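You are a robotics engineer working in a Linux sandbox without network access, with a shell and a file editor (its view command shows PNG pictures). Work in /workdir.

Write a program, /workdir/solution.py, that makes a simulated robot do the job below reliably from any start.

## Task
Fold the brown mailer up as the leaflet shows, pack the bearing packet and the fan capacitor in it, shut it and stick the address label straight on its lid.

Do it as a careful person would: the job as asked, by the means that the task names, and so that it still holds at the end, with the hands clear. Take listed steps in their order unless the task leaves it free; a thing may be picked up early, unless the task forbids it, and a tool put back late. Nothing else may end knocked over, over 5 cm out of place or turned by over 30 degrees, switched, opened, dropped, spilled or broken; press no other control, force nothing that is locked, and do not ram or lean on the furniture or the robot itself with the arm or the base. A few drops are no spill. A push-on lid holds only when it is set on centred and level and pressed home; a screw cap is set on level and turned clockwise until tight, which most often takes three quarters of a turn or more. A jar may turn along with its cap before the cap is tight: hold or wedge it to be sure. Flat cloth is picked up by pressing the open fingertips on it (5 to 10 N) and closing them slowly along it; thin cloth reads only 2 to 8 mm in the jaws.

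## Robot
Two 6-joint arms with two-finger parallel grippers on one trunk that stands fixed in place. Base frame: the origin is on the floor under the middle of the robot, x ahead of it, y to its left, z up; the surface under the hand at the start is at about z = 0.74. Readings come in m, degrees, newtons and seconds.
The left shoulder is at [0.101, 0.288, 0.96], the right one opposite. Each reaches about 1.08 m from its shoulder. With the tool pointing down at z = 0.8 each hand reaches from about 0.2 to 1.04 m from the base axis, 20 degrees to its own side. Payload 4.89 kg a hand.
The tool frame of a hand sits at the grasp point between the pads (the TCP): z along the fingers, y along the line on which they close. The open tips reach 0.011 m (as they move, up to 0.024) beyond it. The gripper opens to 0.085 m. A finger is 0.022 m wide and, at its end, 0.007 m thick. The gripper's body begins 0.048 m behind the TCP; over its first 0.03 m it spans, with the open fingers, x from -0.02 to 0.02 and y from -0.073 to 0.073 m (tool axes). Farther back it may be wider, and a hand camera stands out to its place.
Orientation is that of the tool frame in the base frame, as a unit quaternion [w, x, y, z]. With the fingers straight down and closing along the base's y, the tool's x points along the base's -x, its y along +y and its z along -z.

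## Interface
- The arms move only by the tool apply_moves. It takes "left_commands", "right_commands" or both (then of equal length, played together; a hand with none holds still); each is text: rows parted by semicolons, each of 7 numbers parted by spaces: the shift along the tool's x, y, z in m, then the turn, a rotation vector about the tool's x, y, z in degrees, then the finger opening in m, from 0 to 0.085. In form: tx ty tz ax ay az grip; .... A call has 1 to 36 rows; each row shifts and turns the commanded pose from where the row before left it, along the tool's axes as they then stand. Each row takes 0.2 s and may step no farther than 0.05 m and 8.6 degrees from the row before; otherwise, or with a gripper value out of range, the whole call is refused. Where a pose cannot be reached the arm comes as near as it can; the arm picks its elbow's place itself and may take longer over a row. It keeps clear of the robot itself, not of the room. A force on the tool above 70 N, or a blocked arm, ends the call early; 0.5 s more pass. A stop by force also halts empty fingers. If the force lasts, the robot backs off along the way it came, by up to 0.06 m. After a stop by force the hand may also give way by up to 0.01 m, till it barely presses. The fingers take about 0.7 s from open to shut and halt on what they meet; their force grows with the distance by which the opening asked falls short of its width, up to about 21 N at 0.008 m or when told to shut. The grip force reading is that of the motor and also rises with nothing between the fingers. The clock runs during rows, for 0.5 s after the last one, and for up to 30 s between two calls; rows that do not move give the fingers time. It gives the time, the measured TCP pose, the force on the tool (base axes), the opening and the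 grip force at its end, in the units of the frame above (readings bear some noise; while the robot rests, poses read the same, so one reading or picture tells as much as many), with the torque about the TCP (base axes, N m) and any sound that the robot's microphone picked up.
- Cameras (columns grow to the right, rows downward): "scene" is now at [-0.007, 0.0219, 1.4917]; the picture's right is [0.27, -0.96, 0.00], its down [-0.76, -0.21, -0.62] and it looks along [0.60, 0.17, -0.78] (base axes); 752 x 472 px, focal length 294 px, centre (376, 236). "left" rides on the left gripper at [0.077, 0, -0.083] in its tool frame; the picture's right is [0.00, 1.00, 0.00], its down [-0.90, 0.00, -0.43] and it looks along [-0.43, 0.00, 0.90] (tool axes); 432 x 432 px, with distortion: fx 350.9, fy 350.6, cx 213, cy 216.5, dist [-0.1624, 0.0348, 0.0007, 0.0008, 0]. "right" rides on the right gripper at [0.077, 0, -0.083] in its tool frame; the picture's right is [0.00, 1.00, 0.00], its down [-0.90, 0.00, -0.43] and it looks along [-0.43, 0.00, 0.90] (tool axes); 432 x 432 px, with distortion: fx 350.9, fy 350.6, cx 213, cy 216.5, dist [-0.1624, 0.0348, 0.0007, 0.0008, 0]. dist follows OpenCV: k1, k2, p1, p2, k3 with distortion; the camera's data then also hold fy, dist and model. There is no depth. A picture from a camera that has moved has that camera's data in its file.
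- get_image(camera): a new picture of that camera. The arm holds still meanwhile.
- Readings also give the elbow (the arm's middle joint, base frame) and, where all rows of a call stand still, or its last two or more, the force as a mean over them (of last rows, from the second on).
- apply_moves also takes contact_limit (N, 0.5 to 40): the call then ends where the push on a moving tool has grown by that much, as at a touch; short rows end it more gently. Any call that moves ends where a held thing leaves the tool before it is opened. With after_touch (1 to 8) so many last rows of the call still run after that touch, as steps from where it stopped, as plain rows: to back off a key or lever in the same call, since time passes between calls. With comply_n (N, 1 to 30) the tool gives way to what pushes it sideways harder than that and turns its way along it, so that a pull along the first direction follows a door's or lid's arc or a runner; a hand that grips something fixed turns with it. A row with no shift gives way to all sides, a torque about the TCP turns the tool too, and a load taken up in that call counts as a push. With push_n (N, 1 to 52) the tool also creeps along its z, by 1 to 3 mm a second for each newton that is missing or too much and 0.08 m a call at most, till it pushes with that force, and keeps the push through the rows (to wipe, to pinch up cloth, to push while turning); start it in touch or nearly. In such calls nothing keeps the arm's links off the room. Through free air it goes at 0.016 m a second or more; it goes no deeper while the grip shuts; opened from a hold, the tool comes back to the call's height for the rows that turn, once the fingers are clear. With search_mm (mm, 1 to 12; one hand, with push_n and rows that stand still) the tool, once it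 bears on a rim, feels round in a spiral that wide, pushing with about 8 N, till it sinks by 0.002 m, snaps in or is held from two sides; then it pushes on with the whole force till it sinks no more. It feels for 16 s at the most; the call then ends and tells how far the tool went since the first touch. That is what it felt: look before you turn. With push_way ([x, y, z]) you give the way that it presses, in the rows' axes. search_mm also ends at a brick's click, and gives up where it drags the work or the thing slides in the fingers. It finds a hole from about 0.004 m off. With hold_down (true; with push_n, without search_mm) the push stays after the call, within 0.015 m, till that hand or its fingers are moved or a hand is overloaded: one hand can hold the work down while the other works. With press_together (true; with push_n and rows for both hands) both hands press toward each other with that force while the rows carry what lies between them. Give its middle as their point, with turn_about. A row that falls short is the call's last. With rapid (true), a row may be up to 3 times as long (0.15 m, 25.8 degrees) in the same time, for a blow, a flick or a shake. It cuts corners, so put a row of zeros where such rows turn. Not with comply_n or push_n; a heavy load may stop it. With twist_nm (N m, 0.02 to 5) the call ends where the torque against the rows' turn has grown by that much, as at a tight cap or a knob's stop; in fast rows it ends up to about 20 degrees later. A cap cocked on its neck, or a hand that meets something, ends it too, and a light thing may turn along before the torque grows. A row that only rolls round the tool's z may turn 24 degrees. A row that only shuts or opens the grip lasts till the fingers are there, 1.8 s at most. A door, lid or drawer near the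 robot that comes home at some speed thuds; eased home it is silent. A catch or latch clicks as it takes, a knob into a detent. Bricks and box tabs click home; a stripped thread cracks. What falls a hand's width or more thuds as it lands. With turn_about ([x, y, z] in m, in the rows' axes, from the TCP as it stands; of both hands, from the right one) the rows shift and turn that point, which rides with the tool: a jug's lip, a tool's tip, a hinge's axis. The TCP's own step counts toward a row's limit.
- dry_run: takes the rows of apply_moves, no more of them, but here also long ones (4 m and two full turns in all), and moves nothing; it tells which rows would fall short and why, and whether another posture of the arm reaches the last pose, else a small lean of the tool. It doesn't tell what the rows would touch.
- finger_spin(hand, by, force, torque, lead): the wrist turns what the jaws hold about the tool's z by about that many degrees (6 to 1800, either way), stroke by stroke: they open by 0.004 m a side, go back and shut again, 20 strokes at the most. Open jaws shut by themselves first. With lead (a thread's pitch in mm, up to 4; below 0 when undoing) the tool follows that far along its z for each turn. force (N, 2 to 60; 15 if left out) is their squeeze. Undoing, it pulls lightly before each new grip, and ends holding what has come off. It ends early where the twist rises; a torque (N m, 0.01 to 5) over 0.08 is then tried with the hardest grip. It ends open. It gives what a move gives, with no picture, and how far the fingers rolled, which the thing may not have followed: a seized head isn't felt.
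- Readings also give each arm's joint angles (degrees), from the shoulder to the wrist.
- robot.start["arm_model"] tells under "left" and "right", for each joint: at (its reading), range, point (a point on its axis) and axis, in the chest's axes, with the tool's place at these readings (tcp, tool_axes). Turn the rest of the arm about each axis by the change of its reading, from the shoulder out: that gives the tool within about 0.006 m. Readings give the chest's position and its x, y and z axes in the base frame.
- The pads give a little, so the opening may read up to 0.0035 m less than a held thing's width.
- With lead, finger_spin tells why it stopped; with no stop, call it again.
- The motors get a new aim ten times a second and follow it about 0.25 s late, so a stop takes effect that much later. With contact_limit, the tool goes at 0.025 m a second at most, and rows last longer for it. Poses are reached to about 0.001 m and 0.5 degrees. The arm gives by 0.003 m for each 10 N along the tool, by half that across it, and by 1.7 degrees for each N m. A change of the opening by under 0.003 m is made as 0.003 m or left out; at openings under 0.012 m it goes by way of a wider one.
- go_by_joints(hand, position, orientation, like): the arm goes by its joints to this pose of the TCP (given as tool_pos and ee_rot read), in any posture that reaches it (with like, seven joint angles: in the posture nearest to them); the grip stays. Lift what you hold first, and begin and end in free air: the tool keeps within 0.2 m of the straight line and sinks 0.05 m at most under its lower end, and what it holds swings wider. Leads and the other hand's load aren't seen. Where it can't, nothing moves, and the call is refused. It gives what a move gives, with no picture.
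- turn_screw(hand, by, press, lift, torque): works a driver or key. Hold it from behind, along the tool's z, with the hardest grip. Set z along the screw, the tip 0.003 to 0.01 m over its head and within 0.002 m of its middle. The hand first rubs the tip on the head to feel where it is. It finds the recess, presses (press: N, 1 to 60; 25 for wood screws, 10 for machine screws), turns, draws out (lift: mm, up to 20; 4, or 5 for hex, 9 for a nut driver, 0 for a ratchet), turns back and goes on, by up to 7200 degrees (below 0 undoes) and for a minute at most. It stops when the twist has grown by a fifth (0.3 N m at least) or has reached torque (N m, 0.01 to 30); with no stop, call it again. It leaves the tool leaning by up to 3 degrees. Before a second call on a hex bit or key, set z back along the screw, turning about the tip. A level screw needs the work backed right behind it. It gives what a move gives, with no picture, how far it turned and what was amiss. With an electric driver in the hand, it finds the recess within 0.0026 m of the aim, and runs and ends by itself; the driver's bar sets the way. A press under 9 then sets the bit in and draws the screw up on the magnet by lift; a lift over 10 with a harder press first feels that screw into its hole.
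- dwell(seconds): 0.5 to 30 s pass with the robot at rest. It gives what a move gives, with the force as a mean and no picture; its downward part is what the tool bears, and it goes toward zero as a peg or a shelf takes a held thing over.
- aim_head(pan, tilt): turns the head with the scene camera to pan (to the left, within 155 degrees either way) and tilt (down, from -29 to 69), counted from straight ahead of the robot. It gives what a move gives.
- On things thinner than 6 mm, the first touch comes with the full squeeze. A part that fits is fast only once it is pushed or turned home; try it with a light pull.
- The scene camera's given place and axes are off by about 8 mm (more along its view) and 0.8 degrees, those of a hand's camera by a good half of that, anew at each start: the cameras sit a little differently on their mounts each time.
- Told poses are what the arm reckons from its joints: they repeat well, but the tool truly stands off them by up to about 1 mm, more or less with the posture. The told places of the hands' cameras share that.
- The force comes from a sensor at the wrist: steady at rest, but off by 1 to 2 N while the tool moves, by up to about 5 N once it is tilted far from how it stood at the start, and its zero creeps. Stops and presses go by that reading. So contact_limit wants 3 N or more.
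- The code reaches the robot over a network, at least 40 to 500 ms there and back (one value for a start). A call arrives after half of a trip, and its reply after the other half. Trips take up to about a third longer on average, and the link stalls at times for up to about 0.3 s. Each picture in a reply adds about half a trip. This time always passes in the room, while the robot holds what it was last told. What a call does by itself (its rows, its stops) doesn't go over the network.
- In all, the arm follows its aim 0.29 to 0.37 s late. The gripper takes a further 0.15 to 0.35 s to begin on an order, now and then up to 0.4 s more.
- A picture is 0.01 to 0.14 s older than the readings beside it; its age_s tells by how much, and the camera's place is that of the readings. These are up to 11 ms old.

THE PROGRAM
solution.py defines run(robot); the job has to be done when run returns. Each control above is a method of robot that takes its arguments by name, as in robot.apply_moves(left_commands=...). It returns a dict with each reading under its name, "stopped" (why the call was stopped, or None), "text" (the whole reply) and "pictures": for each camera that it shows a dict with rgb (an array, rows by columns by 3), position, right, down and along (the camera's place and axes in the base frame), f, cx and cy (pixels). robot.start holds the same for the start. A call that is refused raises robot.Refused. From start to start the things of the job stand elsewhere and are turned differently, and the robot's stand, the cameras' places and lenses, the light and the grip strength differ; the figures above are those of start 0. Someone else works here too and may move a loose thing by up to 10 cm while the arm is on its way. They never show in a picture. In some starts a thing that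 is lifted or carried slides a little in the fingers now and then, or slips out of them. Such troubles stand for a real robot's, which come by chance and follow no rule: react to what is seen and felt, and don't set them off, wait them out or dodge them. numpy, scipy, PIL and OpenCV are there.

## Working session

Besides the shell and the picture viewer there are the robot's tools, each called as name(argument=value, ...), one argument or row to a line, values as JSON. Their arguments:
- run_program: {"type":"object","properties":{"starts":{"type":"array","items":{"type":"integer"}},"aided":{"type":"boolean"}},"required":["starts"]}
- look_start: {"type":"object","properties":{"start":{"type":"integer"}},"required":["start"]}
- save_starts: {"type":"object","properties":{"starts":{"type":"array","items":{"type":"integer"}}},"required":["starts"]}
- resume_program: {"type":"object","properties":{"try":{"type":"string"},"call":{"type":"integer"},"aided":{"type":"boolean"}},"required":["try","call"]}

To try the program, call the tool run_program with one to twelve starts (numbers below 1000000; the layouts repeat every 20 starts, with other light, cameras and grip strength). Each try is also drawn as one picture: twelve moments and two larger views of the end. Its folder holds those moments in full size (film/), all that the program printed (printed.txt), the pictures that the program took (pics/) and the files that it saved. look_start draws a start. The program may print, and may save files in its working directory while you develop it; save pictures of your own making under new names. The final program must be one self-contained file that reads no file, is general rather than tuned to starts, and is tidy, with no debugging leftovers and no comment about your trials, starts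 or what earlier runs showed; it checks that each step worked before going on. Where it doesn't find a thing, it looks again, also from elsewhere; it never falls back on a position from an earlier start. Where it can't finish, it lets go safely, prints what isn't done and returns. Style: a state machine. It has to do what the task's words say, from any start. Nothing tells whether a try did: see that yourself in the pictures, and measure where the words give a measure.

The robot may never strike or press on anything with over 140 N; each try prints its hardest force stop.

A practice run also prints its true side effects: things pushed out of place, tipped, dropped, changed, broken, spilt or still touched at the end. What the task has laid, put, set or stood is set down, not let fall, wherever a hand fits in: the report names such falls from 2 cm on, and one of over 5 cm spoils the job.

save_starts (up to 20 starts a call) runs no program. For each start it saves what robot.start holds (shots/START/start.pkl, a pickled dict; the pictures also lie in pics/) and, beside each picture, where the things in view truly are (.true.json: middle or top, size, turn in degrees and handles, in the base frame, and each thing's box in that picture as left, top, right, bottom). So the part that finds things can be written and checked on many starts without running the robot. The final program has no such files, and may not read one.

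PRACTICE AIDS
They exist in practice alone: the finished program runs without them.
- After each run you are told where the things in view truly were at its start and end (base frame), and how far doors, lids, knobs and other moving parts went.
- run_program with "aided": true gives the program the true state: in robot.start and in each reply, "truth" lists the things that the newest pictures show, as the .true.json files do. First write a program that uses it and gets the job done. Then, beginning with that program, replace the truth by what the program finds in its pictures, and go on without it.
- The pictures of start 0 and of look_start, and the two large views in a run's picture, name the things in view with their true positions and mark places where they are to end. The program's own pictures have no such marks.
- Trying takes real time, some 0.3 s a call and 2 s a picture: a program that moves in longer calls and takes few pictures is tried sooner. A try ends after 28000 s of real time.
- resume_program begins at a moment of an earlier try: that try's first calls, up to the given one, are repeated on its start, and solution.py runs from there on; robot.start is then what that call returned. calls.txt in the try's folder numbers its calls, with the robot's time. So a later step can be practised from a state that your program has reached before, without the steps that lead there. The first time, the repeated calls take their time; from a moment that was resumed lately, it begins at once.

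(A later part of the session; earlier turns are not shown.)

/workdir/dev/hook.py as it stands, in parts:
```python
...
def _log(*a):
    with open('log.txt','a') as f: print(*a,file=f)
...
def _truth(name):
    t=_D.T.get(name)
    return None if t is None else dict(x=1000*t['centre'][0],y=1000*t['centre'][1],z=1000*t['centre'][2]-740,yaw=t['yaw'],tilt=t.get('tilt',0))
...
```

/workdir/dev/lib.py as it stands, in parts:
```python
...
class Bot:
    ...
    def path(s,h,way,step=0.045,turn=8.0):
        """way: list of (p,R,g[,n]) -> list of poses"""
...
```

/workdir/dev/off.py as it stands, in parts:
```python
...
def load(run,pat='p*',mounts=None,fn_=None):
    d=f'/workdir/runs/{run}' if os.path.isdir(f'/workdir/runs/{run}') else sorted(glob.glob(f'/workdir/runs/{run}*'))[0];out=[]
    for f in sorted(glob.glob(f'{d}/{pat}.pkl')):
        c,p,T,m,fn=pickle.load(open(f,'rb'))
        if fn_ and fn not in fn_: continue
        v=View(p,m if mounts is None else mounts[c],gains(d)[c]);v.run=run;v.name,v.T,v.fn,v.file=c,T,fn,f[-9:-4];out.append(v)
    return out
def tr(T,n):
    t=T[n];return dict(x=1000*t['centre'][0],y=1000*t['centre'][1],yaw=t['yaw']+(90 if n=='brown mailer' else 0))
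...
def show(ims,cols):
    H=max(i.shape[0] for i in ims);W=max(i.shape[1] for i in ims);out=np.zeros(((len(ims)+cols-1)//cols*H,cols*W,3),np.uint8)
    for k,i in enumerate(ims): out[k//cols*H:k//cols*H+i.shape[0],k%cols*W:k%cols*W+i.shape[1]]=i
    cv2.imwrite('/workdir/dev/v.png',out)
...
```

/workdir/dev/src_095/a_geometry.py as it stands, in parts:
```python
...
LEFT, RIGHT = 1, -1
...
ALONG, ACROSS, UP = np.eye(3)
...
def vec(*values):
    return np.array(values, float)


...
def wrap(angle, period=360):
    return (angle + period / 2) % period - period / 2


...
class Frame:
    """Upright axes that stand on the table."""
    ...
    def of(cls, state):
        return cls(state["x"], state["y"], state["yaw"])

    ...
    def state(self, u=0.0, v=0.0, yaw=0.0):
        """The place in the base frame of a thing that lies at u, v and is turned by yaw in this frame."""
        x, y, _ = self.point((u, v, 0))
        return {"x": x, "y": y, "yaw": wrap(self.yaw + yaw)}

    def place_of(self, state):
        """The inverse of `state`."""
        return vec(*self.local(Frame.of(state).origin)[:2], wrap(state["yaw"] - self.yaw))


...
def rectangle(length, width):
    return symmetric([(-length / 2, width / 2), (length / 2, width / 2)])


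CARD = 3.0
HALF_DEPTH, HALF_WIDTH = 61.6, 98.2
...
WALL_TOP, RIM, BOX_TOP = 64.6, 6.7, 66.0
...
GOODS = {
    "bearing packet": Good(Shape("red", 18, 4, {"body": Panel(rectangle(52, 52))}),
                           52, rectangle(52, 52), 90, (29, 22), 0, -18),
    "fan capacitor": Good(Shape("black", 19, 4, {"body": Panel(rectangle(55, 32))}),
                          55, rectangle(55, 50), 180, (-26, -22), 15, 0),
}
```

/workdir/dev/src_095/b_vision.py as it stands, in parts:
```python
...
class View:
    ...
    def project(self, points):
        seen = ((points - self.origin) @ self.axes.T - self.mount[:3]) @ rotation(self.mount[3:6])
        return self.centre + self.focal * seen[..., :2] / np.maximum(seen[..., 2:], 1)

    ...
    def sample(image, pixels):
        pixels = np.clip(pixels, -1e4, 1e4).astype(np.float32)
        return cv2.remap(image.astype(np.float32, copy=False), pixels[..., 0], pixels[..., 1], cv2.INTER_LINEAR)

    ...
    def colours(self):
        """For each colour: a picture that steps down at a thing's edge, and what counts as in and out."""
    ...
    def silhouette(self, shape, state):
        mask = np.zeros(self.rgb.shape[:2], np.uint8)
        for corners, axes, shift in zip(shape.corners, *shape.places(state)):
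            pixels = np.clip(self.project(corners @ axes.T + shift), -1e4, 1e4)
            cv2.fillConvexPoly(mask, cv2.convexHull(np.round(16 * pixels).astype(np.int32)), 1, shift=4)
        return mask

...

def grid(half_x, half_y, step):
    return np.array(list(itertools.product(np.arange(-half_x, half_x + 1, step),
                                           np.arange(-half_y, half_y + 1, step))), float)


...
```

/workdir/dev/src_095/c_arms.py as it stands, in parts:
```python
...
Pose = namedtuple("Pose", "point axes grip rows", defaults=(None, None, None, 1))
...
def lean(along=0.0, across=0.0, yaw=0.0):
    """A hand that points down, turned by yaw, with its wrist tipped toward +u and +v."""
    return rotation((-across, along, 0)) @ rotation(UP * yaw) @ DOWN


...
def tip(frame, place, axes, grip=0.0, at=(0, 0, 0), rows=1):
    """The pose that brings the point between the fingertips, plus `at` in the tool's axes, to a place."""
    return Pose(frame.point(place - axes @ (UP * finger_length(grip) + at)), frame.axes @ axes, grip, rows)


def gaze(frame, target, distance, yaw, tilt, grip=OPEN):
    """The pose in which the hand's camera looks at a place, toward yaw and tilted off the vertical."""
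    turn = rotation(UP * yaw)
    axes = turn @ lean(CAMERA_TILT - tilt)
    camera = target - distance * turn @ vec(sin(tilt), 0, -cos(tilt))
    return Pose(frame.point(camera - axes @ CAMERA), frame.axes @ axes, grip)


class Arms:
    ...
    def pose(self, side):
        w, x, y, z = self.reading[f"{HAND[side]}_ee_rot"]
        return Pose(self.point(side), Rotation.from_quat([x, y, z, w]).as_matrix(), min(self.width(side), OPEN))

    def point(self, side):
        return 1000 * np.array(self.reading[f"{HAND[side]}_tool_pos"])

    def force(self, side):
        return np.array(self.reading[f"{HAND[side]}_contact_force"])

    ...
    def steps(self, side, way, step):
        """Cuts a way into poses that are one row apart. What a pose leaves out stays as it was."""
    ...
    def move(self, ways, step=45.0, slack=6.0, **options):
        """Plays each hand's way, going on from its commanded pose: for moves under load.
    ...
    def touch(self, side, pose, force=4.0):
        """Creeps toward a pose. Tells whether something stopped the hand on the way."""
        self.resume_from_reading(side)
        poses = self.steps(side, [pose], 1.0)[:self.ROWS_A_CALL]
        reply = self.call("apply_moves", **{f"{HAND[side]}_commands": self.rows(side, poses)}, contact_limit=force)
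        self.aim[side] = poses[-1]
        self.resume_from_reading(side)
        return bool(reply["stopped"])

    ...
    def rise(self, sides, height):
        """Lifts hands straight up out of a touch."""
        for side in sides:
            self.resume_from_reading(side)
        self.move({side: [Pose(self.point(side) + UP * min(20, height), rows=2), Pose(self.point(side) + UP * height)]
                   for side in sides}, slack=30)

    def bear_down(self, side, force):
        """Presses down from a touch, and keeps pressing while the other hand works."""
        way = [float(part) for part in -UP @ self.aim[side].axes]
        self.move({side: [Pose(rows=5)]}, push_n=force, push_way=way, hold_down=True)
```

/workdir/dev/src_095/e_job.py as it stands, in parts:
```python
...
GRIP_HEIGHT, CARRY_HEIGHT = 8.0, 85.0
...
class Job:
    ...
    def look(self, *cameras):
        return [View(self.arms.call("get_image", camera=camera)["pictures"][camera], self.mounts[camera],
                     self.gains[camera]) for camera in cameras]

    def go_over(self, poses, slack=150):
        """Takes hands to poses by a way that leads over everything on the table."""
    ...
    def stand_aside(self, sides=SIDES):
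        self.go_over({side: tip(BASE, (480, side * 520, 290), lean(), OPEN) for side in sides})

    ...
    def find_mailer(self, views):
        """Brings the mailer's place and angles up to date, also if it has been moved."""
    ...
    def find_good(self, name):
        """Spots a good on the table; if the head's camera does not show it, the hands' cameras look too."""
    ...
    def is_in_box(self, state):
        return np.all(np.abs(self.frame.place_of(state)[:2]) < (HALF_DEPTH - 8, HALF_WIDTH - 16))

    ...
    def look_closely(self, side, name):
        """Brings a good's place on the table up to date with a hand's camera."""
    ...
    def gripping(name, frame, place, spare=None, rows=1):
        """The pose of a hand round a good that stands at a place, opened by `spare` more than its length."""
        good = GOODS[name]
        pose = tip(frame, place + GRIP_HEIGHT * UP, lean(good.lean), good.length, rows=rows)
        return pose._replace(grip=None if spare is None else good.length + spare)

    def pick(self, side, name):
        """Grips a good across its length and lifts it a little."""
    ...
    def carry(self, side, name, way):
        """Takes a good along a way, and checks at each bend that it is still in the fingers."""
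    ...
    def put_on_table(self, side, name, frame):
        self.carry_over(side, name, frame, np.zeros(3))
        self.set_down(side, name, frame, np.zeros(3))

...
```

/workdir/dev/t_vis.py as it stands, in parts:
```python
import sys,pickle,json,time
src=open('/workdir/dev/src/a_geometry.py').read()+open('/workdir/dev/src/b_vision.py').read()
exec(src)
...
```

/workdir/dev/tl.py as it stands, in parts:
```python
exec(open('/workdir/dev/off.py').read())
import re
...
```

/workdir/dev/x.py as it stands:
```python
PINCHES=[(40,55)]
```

```bash
cd /workdir; python3 - <<'EOF'
def sub(p,*pairs):
    s=open(p).read()
    for a,b in pairs:
        assert s.count(a)==1,(s.count(a),a)
        s=s.replace(a,b)
    open(p,'w').write(s)
sub('dev/src/c_arms.py',('''        poses = self.steps(side, [pose], 1.0)[:self.ROWS_A_CALL]
''','''        step = max(1.0, np.linalg.norm(pose.point - self.point(side)) / self.ROWS_A_CALL)
        poses = self.steps(side, [pose], step)[:self.ROWS_A_CALL]
'''),
('''    def bear_down(self, side, force):
        """Presses down from a touch, and keeps pressing while the other hand works."""
        way = [float(part) for part in -UP @ self.aim[side].axes]
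        self.move({side: [Pose(rows=5)]}, push_n=force, push_way=way, hold_down=True)
''','''    def bear_down(self, side, force, way=()):
        """Presses down from a touch and along a way, and keeps pressing while the other hand works."""
        down = [float(part) for part in -UP @ self.aim[side].axes]
        self.move({side: [Pose(rows=5), *way]}, step=4, push_n=force, push_way=down, hold_down=True)
'''))
EOF
cat > dev/drop.py <<'EOF'
def _where(j,name):
    t=_truth(name);m=_truth('brown mailer');f=Frame(m['x'],m['y'],m['yaw']+90)
    return vec(*f.place_of(t),t['z'],t['tilt'])
def _top(j,u,v):
    j.go_over({LEFT:gaze(j.frame,vec(u,v,20),310,0,0)});return j.look('left')
def _draw(j,start,goal):
    arms,frame=j.arms,j.frame
    axes=lean(-8,np.clip((goal[1]-start[1])/3,-20,20))
    j.go_over({LEFT:tip(frame,vec(*start,BOX_TOP+30),axes)})
    arms.touch(LEFT,tip(frame,vec(*start,12),axes))
    arms.bear_down(LEFT,5,[Pose(arms.point(LEFT)+frame.axes@vec(*(goal-start),0))])
    arms.rise([LEFT],90)
def experiment(j):
    j.stand_aside()
    for name,vs in DROPS:
        j.find_good(name);j.look_closely(LEFT,name)
        for v in vs:
            j.pick(LEFT,name)
            j.carry(LEFT,name,[Pose(j.arms.point(LEFT)+60*UP)])
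            if not j.is_in_box(j.goods[name]): j.carry(LEFT,name,[j.gripping(name,j.frame,vec(-30,max(v,150),CARRY_HEIGHT))])
            j.carry(LEFT,name,[j.gripping(name,j.frame,vec(-30,v,CARRY_HEIGHT),rows=3)])
            j.arms.move({LEFT:[Pose(grip=75.0,rows=4)]});j.arms.rise([LEFT],60)
            _top(j,-20,90);w=_where(j,name);_log('DROP',name,v,'->',_f(w))
            for k in range(3):
                if (abs(w[4])<4 or abs(w[4])>176) and w[3]<15 and (abs(w[1])<30 or w[1]>175): break
                _top(j,*w[:2])
                goal=vec(-10,0) if w[1]<95 else vec(-10,200)
                _draw(j,w[:2],goal)
                j.find_mailer(_top(j,*goal)+j.look('scene'));w=_where(j,name);_log('DROP   drawn',_f(w))
            t=_truth(name);j.goods[name]=dict(x=t['x'],y=t['y'],yaw=t['yaw'])
            if not j.is_in_box(j.goods[name]): j.look_closely(LEFT,name)
        j.pick(LEFT,name);j.carry(LEFT,name,[Pose(j.arms.point(LEFT)+60*UP)])
        j.put_on_table(LEFT,name,Frame.of(j.frame.state(120,330)))
EOF
(cat dev/drop.py; echo 'DROPS=[("bearing packet",(55,70,80,88,95,102,110,120,135))]') > dev/x.py; dev/mk runs/088_start68/state_0229_pack.pk dev/x.py
```

```text
(no output)
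```

resume_program(
  try="088_start68",
  call=229,
  aided=true,
)

```text
start 68: the program crashed; ended at 791 s after 119 calls; force stops 0; side effects: spares box front is still touched; spares box left side is still touched; spares bearing was dropped, not set down; bearing packet was let fall 8 cm into its place; picture: runs/096_start68/film.png
truly, at the start (base frame, m): brown mailer middle [0.635, 0.062, 0.741], turned -103.0 degrees; bearing packet middle [0.93, 0.15, 0.749], turned -27.0 degrees; brown mailer inside top [0.638, 0.062, 0.743], turned -103.0 degrees; fan capacitor middle [0.868, 0.31, 0.749], turned -43.0 degrees; address label middle [0.825, -0.233, 0.81], turned -87.0 degrees; brown mailer right inner wall middle [0.59, -0.132, 0.741], turned to 0.0 degrees (shut 90.0, open 0.0); brown mailer right wall top middle [0.598, -0.098, 0.741], turned to 0.0 degrees (shut 90.0, open 0.0); brown mailer right outer wall middle [0.606, -0.064, 0.741], turned to 0.0 degrees (shut 90.0, open 0.0); brown mailer right front ear middle [0.518, -0.036, 0.741], turned to -0.0 degrees (shut 90.0, open 0.0); brown mailer right back ear middle [0.697, -0.077, 0.741], turned to 0.0 degrees (shut 90.0, open 0.0); brown mailer left inner wall middle [0.679, 0.257, 0.741], turned to 0.0 degrees (shut 90.0, open 0.0); brown mailer front wall middle [0.544, 0.083, 0.741], turned to 0.0 degrees (shut 90.0, open 0.0); brown mailer left wall top middle [0.671, 0.223, 0.741], turned to 0.0 degrees (shut 90.0, open 0.0); brown mailer right lid wing middle [0.791, -0.086, 0.741], turned to 0.0 degrees (shut 90.0, open 0.0); brown mailer left outer wall middle [0.664, 0.189, 0.741], turned to 0.0 degrees (shut 90.0, open 0.0); brown mailer back wall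 middle [0.725, 0.042, 0.741], turned to -0.0 degrees (shut 90.0, open 0.0)
truly, at the end (base frame, m): brown mailer middle [0.579, 0.059, 0.742], turned -93.0 degrees; bearing packet middle [0.554, 0.137, 0.769], turned -7.0 degrees; brown mailer inside top [0.583, 0.059, 0.743], turned -93.0 degrees; fan capacitor middle [0.758, 0.37, 0.749], turned -90.0 degrees; address label middle [0.825, -0.233, 0.81], turned -87.0 degrees; brown mailer left inner wall middle [0.584, 0.15, 0.774], turned to 97.2 degrees (shut 90.0, open 0.0); brown mailer left outer wall middle [0.584, 0.157, 0.773], turned to 90.4 degrees (shut 90.0, open 0.0); brown mailer left wall top middle [0.584, 0.153, 0.805], turned to 82.1 degrees (shut 90.0, open 0.0); brown mailer front wall middle [0.517, 0.062, 0.773], turned to 89.0 degrees (shut 90.0, open 0.0); brown mailer back wall middle [0.641, 0.056, 0.773], turned to 89.5 degrees (shut 90.0, open 0.0); brown mailer left lid wing middle [0.644, 0.167, 0.865], turned to 7.6 degrees (shut 90.0, open 0.0); brown mailer lid middle [0.642, 0.056, 0.864], turned to -0.0 degrees (shut 90.0, open 0.0); brown mailer right inner wall middle [0.575, -0.032, 0.774], turned to 97.2 degrees (shut 90.0, open 0.0); brown mailer right front ear middle [0.54, -0.034, 0.772], turned to 89.5 degrees (shut 90.0, open 0.0); brown mailer right wall top middle [0.575, -0.036, 0.805], turned to 82.0 degrees (shut 90.0, open 0.0); brown mailer right outer wall middle [0.575, -0.039, 0.773], turned to 89.6 degrees (shut 90.0, open 0.0)
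truly, parts that move: brown mailer right inner wall turns from 90 (shut) to 0 (open) degrees: 0 at the start, 0 to 99.4 on the way, 97.2 at the end; brown mailer right wall top turns from 90 (shut) to 0 (open) degrees: 0 at the start, 0 to 99.7 on the way, 82 at the end; brown mailer right outer wall turns from 90 (shut) to 0 (open) degrees: 0 at the start, -0.2 to 90.4 on the way, 89.6 at the end; brown mailer right front ear turns from 90 (shut) to 0 (open) degrees: -0 at the start, -38.6 to 143 on the way, 89.5 at the end; brown mailer right back ear turns from 90 (shut) to 0 (open) degrees: 0 at the start, -33.1 to 144.1 on the way, 89.5 at the end; brown mailer left inner wall turns from 90 (shut) to 0 (open) degrees: 0 at the start, 0 to 99.2 on the way, 97.2 at the end; brown mailer front wall turns from 90 (shut) to 0 (open) degrees: 0 at the start, -1.3 to 149.4 on the way, 89 at the end; brown mailer left wall top turns from 90 (shut) to 0 (open) degrees: 0 at the start, 0 to 98.4 on the way, 82.1 at the end
Traceback (most recent call last):
  File "solution.py", line 1883, in run
    return experiment(j)
  File "solution.py", line 1903, in experiment
    j.pick(LEFT,name)
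    ~~~~~~^^^^^^^^^^^
  File "solution.py", line 1841, in f
    try: return f0(self,*a,**k)
                ~~^^^^^^^^^^^^^
  File "solution.py", line 1507, in pick
    self.carry(side, name, [over(25, None, 4)])
    ~~~~~~~~~~^^^^^^^^^^^^^^^^^^^^^^^^^^^^^^^^^
  File "solution.py", line 1519, in carry
    raise Trouble(f"the {name} is not in the fingers")
<run_path>.Trouble: the bearing packet is not in the fingers
```

```bash
cd /workdir; grep "DROP\|_draw\|TROUBLE" runs/096_start68/log.txt | cut -c1-170 | head -60
```

```text
DROP bearing packet 55 -> -32,54,0,12,0
#249 [570] _draw:1894 l:-31.3,54.0,96.1 F=-1,1,-1
#250 [577] _draw:1895 l:-31.0,53.7,23.5 F=-2,0,0 STOP stopped in row 33 (left hand): the force on the tool changed by as muc
#251 [582] _draw:1896 l:-9.5,0.2,23.6 F=-2,4,5 | packet@576,62,12,-3,0
#252 [584] _draw:1897 l:-10.2,-0.2,111.5 F=-1,1,-1
DROP   drawn -10,4,-3,12,0
DROP bearing packet 70 -> -30,24,0,12,180
DROP bearing packet 80 -> -29,35,1,12,0
#280 [636] _draw:1894 l:-29.0,35.4,95.8 F=-2,-0,-0
#281 [644] _draw:1895 l:-28.3,33.4,23.2 F=-1,-0,-0 STOP stopped in row 34 (left hand): the force on the tool changed by as muc
#282 [647] _draw:1896 l:-10.5,-0.1,23.2 F=-3,4,5 | packet@574,63,12,-4,0
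#283 [649] _draw:1897 l:-10.3,-0.0,111.3 F=-1,-0,-1
DROP   drawn -12,4,-4,12,0
DROP bearing packet 88 -> -33,50,-3,12,180
#300 [680] _draw:1894 l:-32.7,50.3,96.0 F=-2,1,-0
#301 [687] _draw:1895 l:-32.1,49.0,23.7 F=-1,1,0 STOP stopped in row 34 (left hand): the force on the tool changed by as muc
#302 [692] _draw:1896 l:-8.9,0.6,23.5 F=-3,4,6 | packet@576,65,12,-5,180
#303 [693] _draw:1897 l:-8.9,0.7,112.6 F=-1,1,-2
DROP   drawn -10,7,-5,12,180
DROP bearing packet 95 -> -30,94,0,76,172
#320 [724] _draw:1894 l:-29.5,93.7,96.3 F=-1,0,-1
#321 [726] _draw:1895 l:-30.1,93.2,88.7 F=-2,0,-0 STOP stopped in row 6 (left hand): the force on the tool changed by as much
#322 [733] _draw:1896 l:-8.9,-0.7,28.5 F=-1,1,-1 | mailer@582,62,1,-92,0 packet@551,139,29,-7,90
#323 [734] _draw:1897 l:-9.2,-0.8,116.3 F=-2,0,-1
DROP   drawn -34,76,-5,29,90
#329 [744] _draw:1894 l:-33.4,75.4,96.0 F=-2,0,-1
#330 [748] _draw:1895 l:-32.8,75.5,57.8 F=-2,-0,0 STOP stopped in row 19 (left hand): the force on the tool changed by as muc
#331 [754] _draw:1896 l:-10.6,-0.2,20.1 F=-1,0,-1 | packet@553,139,29,-7,90
#332 [756] _draw:1897 l:-10.2,0.1,108.3 F=-2,1,-1
DROP   drawn -32,76,-5,29,90
#338 [765] _draw:1894 l:-31.5,75.8,95.9 F=-2,0,-1
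#339 [770] _draw:1895 l:-30.8,75.7,57.9 F=-1,1,0 STOP stopped in row 18 (left hand): the force on the tool changed by as muc
#340 [775] _draw:1896 l:-8.4,0.9,20.7 F=-2,0,-2 | packet@555,139,29,-6,90
#341 [777] _draw:1897 l:-8.0,0.0,108.7 F=-1,-1,-2
DROP   drawn -30,76,-4,29,90
```

```bash
cd /workdir; sed -i 's/    axes=lean(-8,np.clip((goal\[1\]-start\[1\])\/3,-20,20))/    axes=lean(np.clip(-start[0]\/4,-8,8),0,-90)/' dev/drop.py; sed -i 's/goal=vec(-10,0) if w\[1\]<95/goal=vec(-10,0) if w[1]<97/' dev/drop.py; grep -n axes= dev/drop.py; (cat dev/drop.py; echo 'DROPS=[("bearing packet",(95,100,104,110,120,135,60))]') > dev/x.py; dev/mk runs/088_start68/state_0229_pack.pk dev/x.py
```

```text
8:    axes=lean(np.clip(-start[0]/4,-8,8),0,-90)
```

resume_program(
  try="088_start68",
  call=229,
  aided=true,
)

```text
start 68: the program crashed; ended at 748 s after 94 calls; force stops 0; side effects: spares box left roll is still touched; spares bearing was dropped, not set down; bearing packet was let fall 8 cm into its place; picture: runs/097_start68/film.png
truly, at the start (base frame, m): brown mailer middle [0.635, 0.062, 0.741], turned -103.0 degrees; bearing packet middle [0.93, 0.15, 0.749], turned -27.0 degrees; brown mailer inside top [0.638, 0.062, 0.743], turned -103.0 degrees; fan capacitor middle [0.868, 0.31, 0.749], turned -43.0 degrees; address label middle [0.825, -0.233, 0.81], turned -87.0 degrees; brown mailer right inner wall middle [0.59, -0.132, 0.741], turned to 0.0 degrees (shut 90.0, open 0.0); brown mailer right wall top middle [0.598, -0.098, 0.741], turned to 0.0 degrees (shut 90.0, open 0.0); brown mailer right outer wall middle [0.606, -0.064, 0.741], turned to 0.0 degrees (shut 90.0, open 0.0); brown mailer right front ear middle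 [0.518, -0.036, 0.741], turned to -0.0 degrees (shut 90.0, open 0.0); brown mailer right back ear middle [0.697, -0.077, 0.741], turned to 0.0 degrees (shut 90.0, open 0.0); brown mailer left inner wall middle [0.679, 0.257, 0.741], turned to 0.0 degrees (shut 90.0, open 0.0); brown mailer front wall middle [0.544, 0.083, 0.741], turned to 0.0 degrees (shut 90.0, open 0.0); brown mailer left wall top middle [0.671, 0.223, 0.741], turned to 0.0 degrees (shut 90.0, open 0.0); brown mailer right lid wing middle [0.791, -0.086, 0.741], turned to 0.0 degrees (shut 90.0, open 0.0); brown mailer left outer wall middle [0.664, 0.189, 0.741], turned to 0.0 degrees (shut 90.0, open 0.0); brown mailer back wall middle [0.725, 0.042, 0.741], turned to -0.0 degrees (shut 90.0, open 0.0)
truly, at the end (base frame, m): brown mailer middle [0.583, 0.062, 0.741], turned -92.0 degrees; bearing packet middle [0.556, 0.221, 0.749], turned 0.0 degrees; brown mailer inside top [0.587, 0.062, 0.743], turned -92.0 degrees; fan capacitor middle [0.758, 0.37, 0.749], turned -90.0 degrees; address label middle [0.825, -0.233, 0.81], turned -87.0 degrees; brown mailer left front ear middle [0.552, 0.159, 0.772], turned to 89.5 degrees (shut 90.0, open 0.0); brown mailer left outer wall middle [0.586, 0.161, 0.773], turned to 89.6 degrees (shut 90.0, open 0.0); brown mailer left wall top middle [0.586, 0.157, 0.805], turned to 83.1 degrees (shut 90.0, open 0.0); brown mailer left inner wall middle [0.586, 0.154, 0.774], turned to 96.2 degrees (shut 90.0, open 0.0); brown mailer left lid wing middle [0.648, 0.171, 0.865], turned to 7.6 degrees (shut 90.0, open 0.0); brown mailer front wall middle [0.521, 0.064, 0.773], turned to 89.4 degrees (shut 90.0, open 0.0); brown mailer back wall middle [0.645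, 0.06, 0.773], turned to 89.3 degrees (shut 90.0, open 0.0); brown mailer lid middle [0.647, 0.06, 0.864], turned to -0.9 degrees (shut 90.0, open 0.0); brown mailer tuck flap middle [0.649, 0.06, 0.952], turned to -0.0 degrees (shut 90.0, open 0.0); brown mailer right wall top middle [0.58, -0.033, 0.805], turned to 82.0 degrees (shut 90.0, open 0.0); brown mailer right lid wing middle [0.644, -0.05, 0.865], turned to 0.0 degrees (shut 90.0, open 0.0)
truly, parts that move: brown mailer right inner wall turns from 90 (shut) to 0 (open) degrees: 0 at the start, 0 to 97.3 on the way, 97.3 at the end; brown mailer right wall top turns from 90 (shut) to 0 (open) degrees: 0 at the start, 0 to 82 on the way, 82 at the end; brown mailer right outer wall turns from 90 (shut) to 0 (open) degrees: 0 at the start, 0 to 89.6 on the way, 89.6 at the end; brown mailer right front ear turns from 90 (shut) to 0 (open) degrees: -0 at the start, -0 to 89.5 on the way, 89.5 at the end; brown mailer right back ear turns from 90 (shut) to 0 (open) degrees: 0 at the start, 0 to 89.5 on the way, 89.5 at the end; brown mailer left inner wall turns from 90 (shut) to 0 (open) degrees: 0 at the start, 0 to 98 on the way, 96.2 at the end; brown mailer front wall turns from 90 (shut) to 0 (open) degrees: 0 at the start, 0 to 89.4 on the way, 89.4 at the end; brown mailer left wall top turns from 90 (shut) to 0 (open) degrees: 0 at the start, 0 to 83.1 on the way, 83.1 at the end
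Traceback (most recent call last):
  File "solution.py", line 1883, in run
    return experiment(j)
  File "solution.py", line 1903, in experiment
    j.pick(LEFT,name)
    ~~~~~~^^^^^^^^^^^
  File "solution.py", line 1841, in f
    try: return f0(self,*a,**k)
                ~~^^^^^^^^^^^^^
  File "solution.py", line 1505, in pick
    self.descend({side: over(0, spare)})
    ~~~~~~~~~~~~^^^^^^^^^^^^^^^^^^^^^^^^
  File "solution.py", line 917, in descend
    self.arms.move({side: [pose] for side, pose in poses.items()}, step=4, contact_limit=8)
    ~~~~~~~~~~~~~~^^^^^^^^^^^^^^^^^^^^^^^^^^^^^^^^^^^^^^^^^^^^^^^^^^^^^^^^^^^^^^^^^^^^^^^^^
  File "solution.py", line 583, in move
    raise Trouble(stopped)
<run_path>.Trouble: stopped in row 6 (left hand): the force on the tool changed by as much as was asked; the commanded pose now lies on the row's line, as far along as the tool got
```

```bash
cd /workdir; grep "DROP\|_draw:189[56]\|TROUBLE" runs/097_start68/log.txt | sed 's/STOP.*muc//' | cut -c1-170 | head -60
```

```text
DROP bearing packet 95 -> -30,95,0,76,9
#250 [574] _draw:1895 l:-29.1,94.0,85.4 F=-0,1,0 h | packet@556,151,76,0,0
#251 [580] _draw:1896 l:-9.6,-0.7,51.6 F=-1,1,0 | lid=-3 mailer@584,62,1,-91,0 packet@571,127,29,1,90
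DROP   drawn -15,65,3,29,90
#259 [600] _draw:1895 l:-15.7,64.7,55.2 F=-1,1,1 
#260 [605] _draw:1896 l:-10.4,-0.1,40.7 F=-1,0,0 | packet@572,91,12,2,180
DROP   drawn -14,29,3,12,180
DROP bearing packet 100 -> -37,179,8,9,0
DROP bearing packet 104 -> -32,157,2,9,180
#294 [675] _draw:1895 l:-32.3,156.4,18.3 F=-1,1,1 
#295 [679] _draw:1896 l:-10.3,199.6,17.2 F=-1,1,0
DROP   drawn -33,158,2,9,180
#303 [701] _draw:1895 l:-33.6,158.1,18.4 F=-0,1,0 
#304 [705] _draw:1896 l:-11.4,200.0,17.0 F=-1,0,-0
DROP   drawn -33,158,2,9,180
#312 [728] _draw:1895 l:-33.3,158.3,18.4 F=-0,0,1 
#313 [732] _draw:1896 l:-9.8,200.4,17.2 F=-1,1,1
DROP   drawn -33,158,2,9,180
```

```bash
cd /workdir; cat > dev/x.py <<'EOF'
def _where(j,name):
    t=_truth(name);return vec(t['x'],t['y'],t['yaw'],t['z'],t['tilt'])
def experiment(j):
    j.stand_aside();arms=j.arms
    for name in GOODS:
        j.find_good(name);j.look_closely(LEFT,name)
        s=1
        for al,yaw,grip,F in((0,-90,0,5),(0,0,0,5),(0,-90,12,5),(0,0,12,10),(8,-90,0,12),(-8,0,0,5)):
            w=_where(j,name);f=Frame(*w[:2]);axes=lean(al,0,yaw)
            j.go_over({LEFT:tip(f,vec(0,0,40),axes,grip)})
            arms.touch(LEFT,tip(f,vec(0,0,10),axes,grip))
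            arms.bear_down(LEFT,F,[Pose(arms.point(LEFT)+vec(0,s*12,0))]);Fo=arms.force(LEFT);s=-s
            arms.rise([LEFT],90);j.look('left','scene')
            _log('DROP',name,al,yaw,grip,F,_f(_where(j,name)-w),'F',_f(Fo,1))
EOF
dev/mk runs/088_start68/state_0229_pack.pk dev/x.py
```

```text
(no output)
```

resume_program(
  try="088_start68",
  call=229,
  aided=true,
)

```text
start 68: the program ran to its end; ended at 729 s after 79 calls; force stops 0; side effects: none; picture: runs/098_start68/film.png
truly, at the start (base frame, m): brown mailer middle [0.635, 0.062, 0.741], turned -103.0 degrees; bearing packet middle [0.93, 0.15, 0.749], turned -27.0 degrees; brown mailer inside top [0.638, 0.062, 0.743], turned -103.0 degrees; fan capacitor middle [0.868, 0.31, 0.749], turned -43.0 degrees; address label middle [0.825, -0.233, 0.81], turned -87.0 degrees; brown mailer right inner wall middle [0.59, -0.132, 0.741], turned to 0.0 degrees (shut 90.0, open 0.0); brown mailer right wall top middle [0.598, -0.098, 0.741], turned to 0.0 degrees (shut 90.0, open 0.0); brown mailer right outer wall middle [0.606, -0.064, 0.741], turned to 0.0 degrees (shut 90.0, open 0.0); brown mailer right front ear middle [0.518, -0.036, 0.741], turned to -0.0 degrees (shut 90.0, open 0.0); brown mailer right back ear middle [0.697, -0.077, 0.741], turned to 0.0 degrees (shut 90.0, open 0.0); brown mailer left inner wall middle [0.679, 0.257, 0.741], turned to 0.0 degrees (shut 90.0, open 0.0); brown mailer front wall middle [0.544, 0.083, 0.741], turned to 0.0 degrees (shut 90.0, open 0.0); brown mailer left wall top middle [0.671, 0.223, 0.741], turned to 0.0 degrees (shut 90.0, open 0.0); brown mailer right lid wing middle [0.791, -0.086, 0.741], turned to 0.0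 degrees (shut 90.0, open 0.0); brown mailer left outer wall middle [0.664, 0.189, 0.741], turned to 0.0 degrees (shut 90.0, open 0.0); brown mailer back wall middle [0.725, 0.042, 0.741], turned to -0.0 degrees (shut 90.0, open 0.0)
truly, at the end (base frame, m): brown mailer middle [0.586, 0.058, 0.741], turned -90.0 degrees; bearing packet middle [0.636, 0.385, 0.749], turned 0.0 degrees; brown mailer inside top [0.59, 0.058, 0.743], turned -90.0 degrees; fan capacitor middle [0.758, 0.37, 0.749], turned -90.0 degrees; address label middle [0.825, -0.233, 0.81], turned -87.0 degrees; brown mailer left lid wing middle [0.645, 0.169, 0.865], turned to 7.6 degrees (shut 90.0, open 0.0); brown mailer left wall top middle [0.586, 0.154, 0.805], turned to 81.3 degrees (shut 90.0, open 0.0); brown mailer left inner wall middle [0.586, 0.15, 0.775], turned to 98.0 degrees (shut 90.0, open 0.0); brown mailer lid middle [0.649, 0.059, 0.864], turned to 0.7 degrees (shut 90.0, open 0.0); brown mailer tuck flap middle [0.649, 0.059, 0.952], turned to -0.0 degrees (shut 90.0, open 0.0); brown mailer back wall middle [0.648, 0.059, 0.773], turned to 89.2 degrees (shut 90.0, open 0.0); brown mailer front wall middle [0.524, 0.058, 0.773], turned to 89.2 degrees (shut 90.0, open 0.0); brown mailer right lid wing middle [0.649, -0.052, 0.865], turned to 0.0 degrees (shut 90.0, open 0.0); leaflet middle [1.103, 0.101, 0.873], turned -89.0 degrees; brown mailer right wall top middle [0.587, -0.037, 0.805], turned to 82.0 degrees (shut 90.0, open 0.0); brown mailer right inner wall middle [0.587, -0.033, 0.774], turned to 97.3 degrees (shut 90.0, open 0.0)
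truly, parts that move: brown mailer right inner wall turns from 90 (shut) to 0 (open) degrees: 0 at the start, 0 to 97.3 on the way, 97.3 at the end; brown mailer right wall top turns from 90 (shut) to 0 (open) degrees: 0 at the start, 0 to 82 on the way, 82 at the end; brown mailer right outer wall turns from 90 (shut) to 0 (open) degrees: 0 at the start, 0 to 89.6 on the way, 89.6 at the end; brown mailer right front ear turns from 90 (shut) to 0 (open) degrees: -0 at the start, -0 to -0 on the way, -0 at the end; brown mailer right back ear turns from 90 (shut) to 0 (open) degrees: 0 at the start, 0 to 0 on the way, 0 at the end; brown mailer left inner wall turns from 90 (shut) to 0 (open) degrees: 0 at the start, 0 to 98 on the way, 98 at the end; brown mailer front wall turns from 90 (shut) to 0 (open) degrees: 0 at the start, 0 to 89.2 on the way, 89.2 at the end; brown mailer left wall top turns from 90 (shut) to 0 (open) degrees: 0 at the start, 0 to 81.3 on the way, 81.3 at the end
```

```bash
cd /workdir; grep "DROP\|TROUBLE" runs/098_start68/log.txt | cut -c1-170 | head -60
```

```text
DROP bearing packet 0 -90 0 5 0,0,0,0,0 F -0.6,-3.9,5.1
DROP bearing packet 0 0 0 5 0,0,0,0,0 F -2.1,4.1,5.4
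DROP bearing packet 0 -90 12 5 0,0,0,0,0 F -0.8,-3.4,4.7
DROP bearing packet 0 0 12 10 0,0,0,0,0 F -1.1,5.6,8.8
DROP bearing packet 8 -90 0 12 0,0,0,0,0 F -2.4,-7.1,12.1
DROP bearing packet -8 0 0 5 0,0,0,0,0 F -1.8,4.3,6.8
DROP fan capacitor 0 -90 0 5 0,0,0,0,0 F -1.1,-3.1,4.8
DROP fan capacitor 0 0 0 5 0,0,0,0,0 F -0.6,3.1,4.1
DROP fan capacitor 0 -90 12 5 0,0,0,0,0 F -1.0,-2.3,5.2
DROP fan capacitor 0 0 12 10 0,0,0,0,0 F -0.9,4.4,6.4
DROP fan capacitor 8 -90 0 12 0,0,0,0,0 F -2.5,-6.4,13.4
DROP fan capacitor -8 0 0 5 0,0,0,0,0 F -1.3,3.3,5.9
```

```bash
cd /workdir; ls runs | tail -4; diff -rq dev/src dev/src_095; grep -n "def move_box" -A62 dev/src/e_job.py
```

```text
095_start119
096_start68
097_start68
098_start68
Files dev/src/c_arms.py and dev/src_095/c_arms.py differ
593:    def move_box(self):
594-        """Carries the open box by its side walls: first back from the edge, and once packed to its station."""
595-        arms = self.arms
596-        if len(self.packed) < len(GOODS):
597-            goal = self.table.state(BOX_DEPTH, self.table.place_of(self.mailer)[1])
598-        else:
599-            goal = plan_station(self.site, self.label, self.nearest_hand(self.label))
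600-
601-        def on_wall(state, side, z, grip, rows=1):
602-            return tip(Frame.of(state), vec(-5, side * 95.3, z), lean(), grip, rows=rows)
603-
604-        self.go_over({side: on_wall(self.mailer, side, 90, 34) for side in SIDES}, slack=6)
605-        self.confirm_mailer()
606-        self.descend({side: on_wall(self.mailer, side, 36, 34) for side in SIDES})
607-        arms.move({side: [on_wall(self.mailer, side, 36, 9, 5)._replace(grip=0.0)] for side in SIDES})
608-        if not all(6 < arms.width(side) < 13 for side in SIDES):
609-            raise Trouble("the side walls are not in the fingers")
610-        way = np.linspace(self.table.place_of(self.mailer), self.table.place_of(goal), 10)
611-        states = [(self.table.state(*place), 39) for place in way] + [(goal, 36)]
612-        arms.move({side: [on_wall(state, side, z, 9, 2)._replace(grip=0.0) for state, z in states] for side in SIDES})
613-        arms.move({side: [Pose(grip=34.0, rows=4)] for side in SIDES})
614-        self.mailer.update(goal)
615-        self.stationed = len(self.packed) == len(GOODS)
616-        arms.rise(SIDES, 80)
617-        return "inspect"
618-
619-    def pack(self):
620-        """Looks what lies in the box already, and puts the next good in."""
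621-        if self.visits["pack"] > 1:
622-            self.look_into_box()
623-        if self.packed & self.fallen:
624-            return "rearrange"
625-        if len(self.packed) == len(GOODS):
626-            return "inspect"
627-        name = next(name for name in GOODS if name not in self.packed)
628-        self.stand_aside()
629-        self.find_good(name)
630-        if self.is_in_box(self.goods[name]):
631-            self.packed.add(name)
632-            return "pack"
633-        side = self.nearest_hand(self.goods[name])
634-        self.look_closely(side, name)
635-        self.pick(side, name)
636-        try:
637-            self.stow(side, name)
638-        except Trouble:
639-            if self.holds(side, name):
640-                self.put_on_table(side, name, self.grip_frame(side, name))
641-            raise
642-        return "pack"
643-
644-    def rearrange(self):
645-        """Takes up a good that has slipped into the box, if the fingers fit round it, and sets it on its berth."""
646-        name = min(self.packed & self.fallen)
647-        self.fallen.remove(name)
648-        _, v, yaw = self.frame.place_of(self.grip_frame(LEFT, name).state())
649-        if abs(v) > 30 or abs(yaw) > 25:
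650-            print(f"The {name} has slipped into the box and stays where it fell.")
651-            return "pack"
652-        self.packed.remove(name)
653-        self.pick(LEFT, name)
654-        self.set_down(LEFT, name, self.frame, vec(*GOODS[name].berth, CARD), GOODS[name].shove)
655-        return "pack"
```

```bash
cd /workdir
python3 - <<'EOF'
def sub(p,*pairs):
    s=open(p).read()
    for a,b in pairs:
        assert s.count(a)==1,(s.count(a),a)
        s=s.replace(a,b)
    open(p,'w').write(s)
sub('dev/src/b_vision.py',('''def grid(half_x''','''def patch(shape, view, frame):
    """The largest patch of a shape's colour in or beside the box, seen from above, or None if there is none.

    It is told as its state and whether it is as large as the shape is when that lies flat.
    """
    low, cell = vec(-80, -210), 1.5
    u, v = np.meshgrid(np.arange(low[0], HALF_DEPTH, cell), np.arange(low[1], -low[1], cell))
    points = frame.point(np.stack([u, v, np.full_like(u, CARD + shape.thickness)], axis=-1))
    mask = view.sample(view.colours[shape.colour].inside & view.rgb.any(axis=-1), view.project(points)) > 0.5
    mask = cv2.morphologyEx(mask.astype(np.uint8), cv2.MORPH_OPEN, np.ones((7, 7), np.uint8))
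    contours = cv2.findContours(mask, cv2.RETR_EXTERNAL, cv2.CHAIN_APPROX_SIMPLE)[0]
    if not contours:
        return None
    middle, size, yaw = cv2.minAreaRect(max(contours, key=cv2.contourArea))
    flat = np.all(cell * np.sort(size) > 0.8 * np.sort(np.ptp(shape.corners[0], axis=0)[:2]))
    return frame.state(*low + cell * vec(*middle), yaw + 90 * (size[0] < size[1])), flat


def grid(half_x'''))
EOF
cat > dev/tp.py <<'EOF'
exec(open('/workdir/dev/off.py').read())
pats=sys.argv[1:]
for pat in pats:
  for d in sorted(glob.glob(f'/workdir/runs/{pat}*')):
    run=os.path.basename(d)
    try: V=load(run,fn_=('look_into_box','_top','find_astray'))
    except Exception as e: print(run,e);continue
    out=[]
    for v in V:
        if 'brown mailer' not in v.T: continue
        fr=Frame.of(tr(v.T,'brown mailer'));o=''
        for n,g in GOODS.items():
            r=patch(g.shape,v,fr);t=tr(v.T,n);tp=fr.place_of(t);near=abs(tp[1])<200 and tp[0]<60
            if r is None: o+=' -' if not near else ' MISSED'
            else:
                e=fr.place_of(r[0])-tp;e[2]=wrap(e[2],g.period)
                o+=(' FALSE' if not near else ' ')+f"{n[0]}({e[0]:.0f},{e[1]:.0f},{e[2]:.0f}){'F' if r[1] else 'n'}"+(f"[v{tp[1]:.0f} t{v.T[n]['tilt']:.0f}]" if v.fn!='look_into_box' else '')
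        out.append(o)
    print(run,' |'.join(out))
EOF
python3 dev/tp.py 080 081 088 096 097 | cut -c1-520
```

```text
080_start20  b(-0,0,0)F - | b(-1,0,-3)F f(2,1,0)F
081_start23  b(-2,-3,0)F - | b(-2,-2,-0)F f(-5,-1,0)F
081_start32  b(-1,0,0)F - | b(-1,0,-0)F f(-5,-0,0)F
081_start33  b(-4,-0,0)F FALSEf(-110,-226,0)n | b(-3,-1,-2)F f(1,0,-1)F
081_start42  b(-1,-1,0)F - | b(-1,-1,-0)F f(-5,-1,1)F
081_start46 
088_start61  b(-1,-1,0)F - | b(-1,-1,-1)F f(-5,0,0)F
088_start64  - FALSEf(-87,-192,-31)n | b(-4,-1,0)F FALSEf(-85,-191,-31)n | b(-2,0,0)F f(0,-0,-1)F
088_start65  b(-1,-0,0)F - | b(-2,-2,0)F f(-0,-0,1)F
088_start66  b(-0,-1,0)F - | b(-1,-1,1)F f(-4,-0,1)F
088_start67  b(-2,0,0)F FALSEf(-59,-222,2)n | b(-2,0,0)F FALSEf(91,-144,0)n | b(-2,0,-1)F f(1,1,-1)F
088_start68  b(-2,-1,0)F - | b(-1,-2,-2)F f(-4,-1,1)F
088_start70  b(-1,1,0)F - | b(-2,1,-3)F f(2,0,0)F
088_start71  b(-2,-0,-1)F FALSEf(-142,-234,-1)n | b(-3,-1,-3)F f(-7,0,1)F
088_start74  b(-1,-2,0)F - | b(-1,-2,-3)F f(-5,-2,0)F
088_start75  - - | - - | b(-1,1,0)F - | b(-2,0,-0)F f(8,12,1)n
096_start68  b(19,-4,0)n[v54 t0] FALSEf(-120,-346,-90)n[v312 t0] | b(17,-2,0)n[v54 t0] FALSEf(-128,-133,-90)n[v312 t0] | b(0,-2,3)F[v4 t0] FALSEf(-116,-191,0)n[v312 t0] | b(2,-1,0)F[v24 t180] FALSEf(-119,-346,0)n[v312 t0] | b(16,-0,-1)n[v35 t0] FALSEf(-119,-345,0)n[v311 t0] | b(14,-1,-1)n[v35 t0] FALSEf(-125,-154,0)n[v311 t0] | b(0,-2,0)F[v4 t0] FALSEf(-115,-192,0)n[v311 t0] | b(8,-2,-0)n[v50 t180] FALSEf(-119,-346,0)n[v311 t0] | b(6,-3,3)n[v50 t180] FALSEf(-128,-138,-90)n[v311 t0] | b(-0,-2,1)F[v7 t180] FALSEf(-11
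097_start68  b(-3,0,0)F[v95 t9] FALSEf(-119,-345,0)n[v312 t0] | b(0,-1,0)F[v95 t9] FALSEf(-125,-341,0)n[v312 t0] | b(-1,5,-3)n[v65 t90] FALSEf(-111,-193,-1)n[v311 t0] | b(-0,-1,0)n[v65 t90] FALSEf(-113,-367,-1)n[v311 t0] | b(0,-1,-3)F[v29 t180] FALSEf(-110,-191,-1)n[v311 t0] | b(-0,-3,1)F[v179 t0] FALSEf(-110,-345,-2)n[v313 t0] | b(-1,-2,-2)F[v157 t180] FALSEf(-111,-345,-2)n[v314 t0] | b(-0,-1,-2)F[v157 t180] FALSEf(-119,-279,88)n[v314 t0] | b(1,-0,-2)F[v158 t180] FALSEf(-106,-233,-2)n[v314 t0] | b(-0,-2,-2)F[v158 
```

```bash
cd /workdir; cat > dev/tq.py <<'EOF'
exec(open('/workdir/dev/off.py').read())
ims=[]
for run,fn,idx in (('096_start68','_top',(0,1,4,7)),('088_start75','look_into_box',(3,)),('088_start67','look_into_box',(1,))):
    V=load(run,fn_=(fn,))
    for i in idx:
        v=V[i];im=v.rgb.clip(0,255).astype(np.uint8)[:,:,::-1].copy()
        for c,col in (('red',(0,255,0)),('black',(0,255,255))):
            cv2.drawContours(im,cv2.findContours(v.colours[c].inside.astype(np.uint8),cv2.RETR_LIST,cv2.CHAIN_APPROX_NONE)[0],-1,col,1)
        ims.append(im[::-1,::-1])
show(ims,3)
EOF
python3 dev/tq.py
```

```text
(no output)
```

View /workdir/dev/v.png

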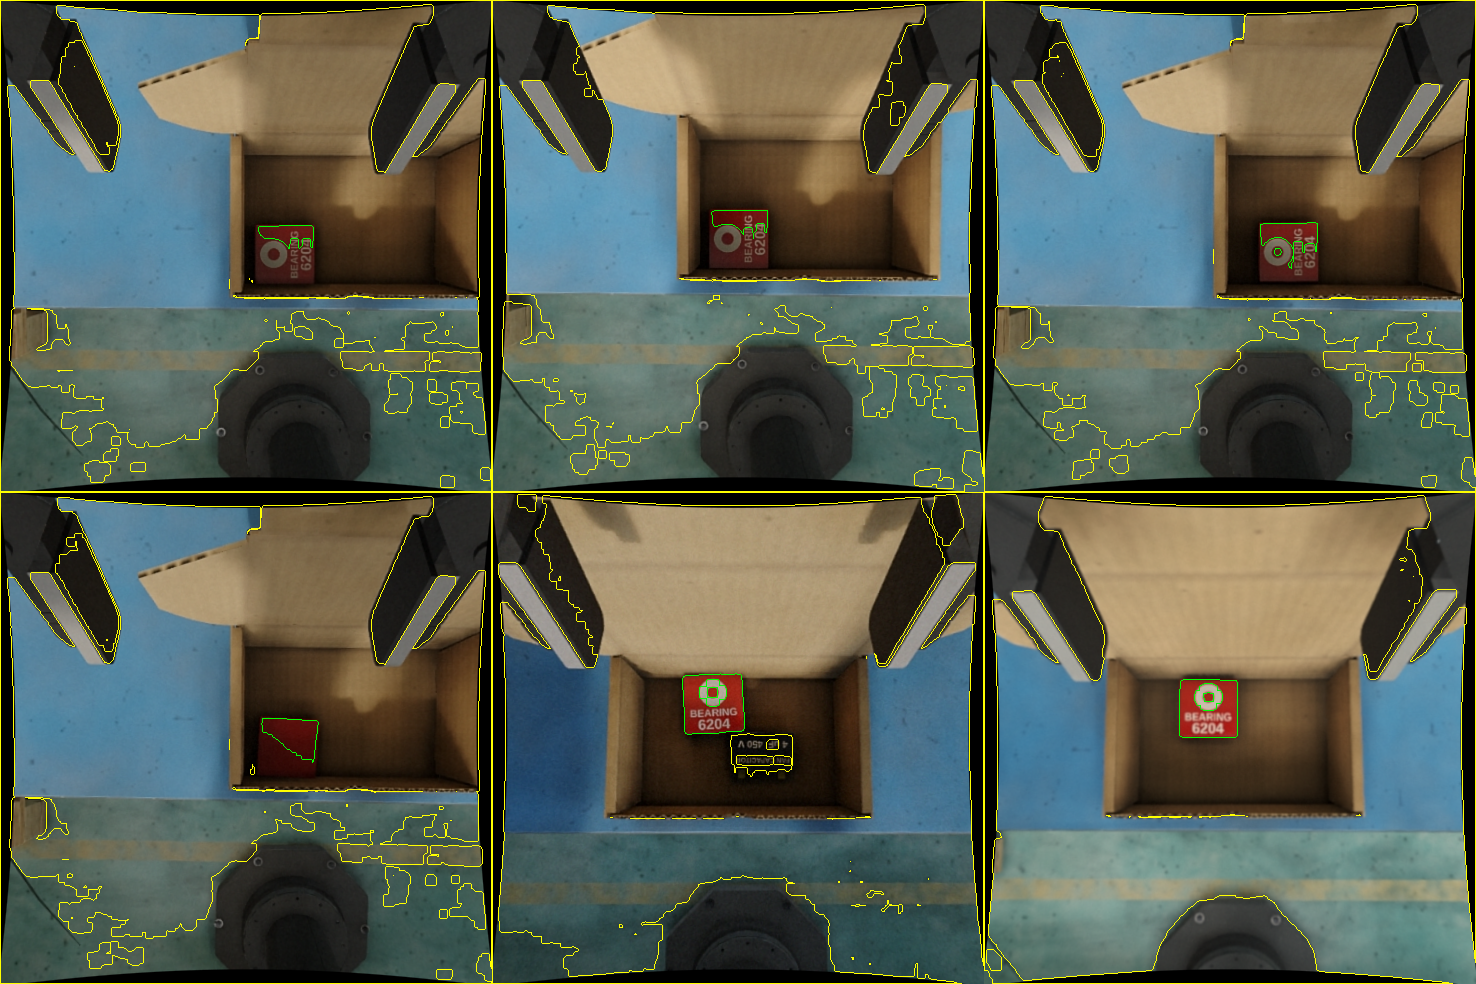

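```bash
cd /workdir; cat > dev/tq.py <<'EOF'
exec(open('/workdir/dev/off.py').read())
for d in sorted(glob.glob('/workdir/runs/088*'))+sorted(glob.glob('/workdir/runs/09[67]*')):
    run=os.path.basename(d);V=load(run,fn_=('look_into_box','_top'))
    P=[];C=[]
    for v in V:
        sm=cv2.GaussianBlur(v.rgb,(0,0),0.8)+8;rd=np.log(sm[...,0]/sm[...,1])
        t=v.T['bearing packet'];fr=Frame.of(tr(v.T,'brown mailer'))
        if t['tilt']%180>3: continue
        m=v.silhouette(GOODS['bearing packet'].shape,{**tr(v.T,'bearing packet'),'z':1000*t['centre'][2]-749})
        box=np.zeros_like(m);cv2.fillConvexPoly(box,np.int32(v.project(fr.point([(u,w,60) for u,w in rectangle(116,176)]))),1)
        x=rd[(cv2.erode(m,np.ones((9,9)))>0)&(box>0)]
        if len(x)>500: P.append(np.percentile(x,60))
        C.append(np.percentile(rd[(box>0)&(cv2.dilate(m,np.ones((13,13)))==0)],99.5))
    print(run,'packet60 min %.2f'%min(P),'card99.5 max %.2f'%max(C))
EOF
python3 dev/tq.py
```

```text
088_start61 packet60 min 1.22 card99.5 max 0.34
088_start64 packet60 min 1.16 card99.5 max 0.41
088_start65 packet60 min 1.08 card99.5 max 0.42
088_start66 packet60 min 1.10 card99.5 max 0.44
088_start67 packet60 min 1.04 card99.5 max 0.36
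088_start68 packet60 min 1.33 card99.5 max 0.40
088_start70 packet60 min 1.34 card99.5 max 0.45
088_start71 packet60 min 1.16 card99.5 max 0.41
088_start74 packet60 min 1.20 card99.5 max 0.48
088_start75 packet60 min 1.18 card99.5 max 0.51
096_start68 packet60 min 0.71 card99.5 max 0.45
097_start68 packet60 min 1.38 card99.5 max 0.44
```

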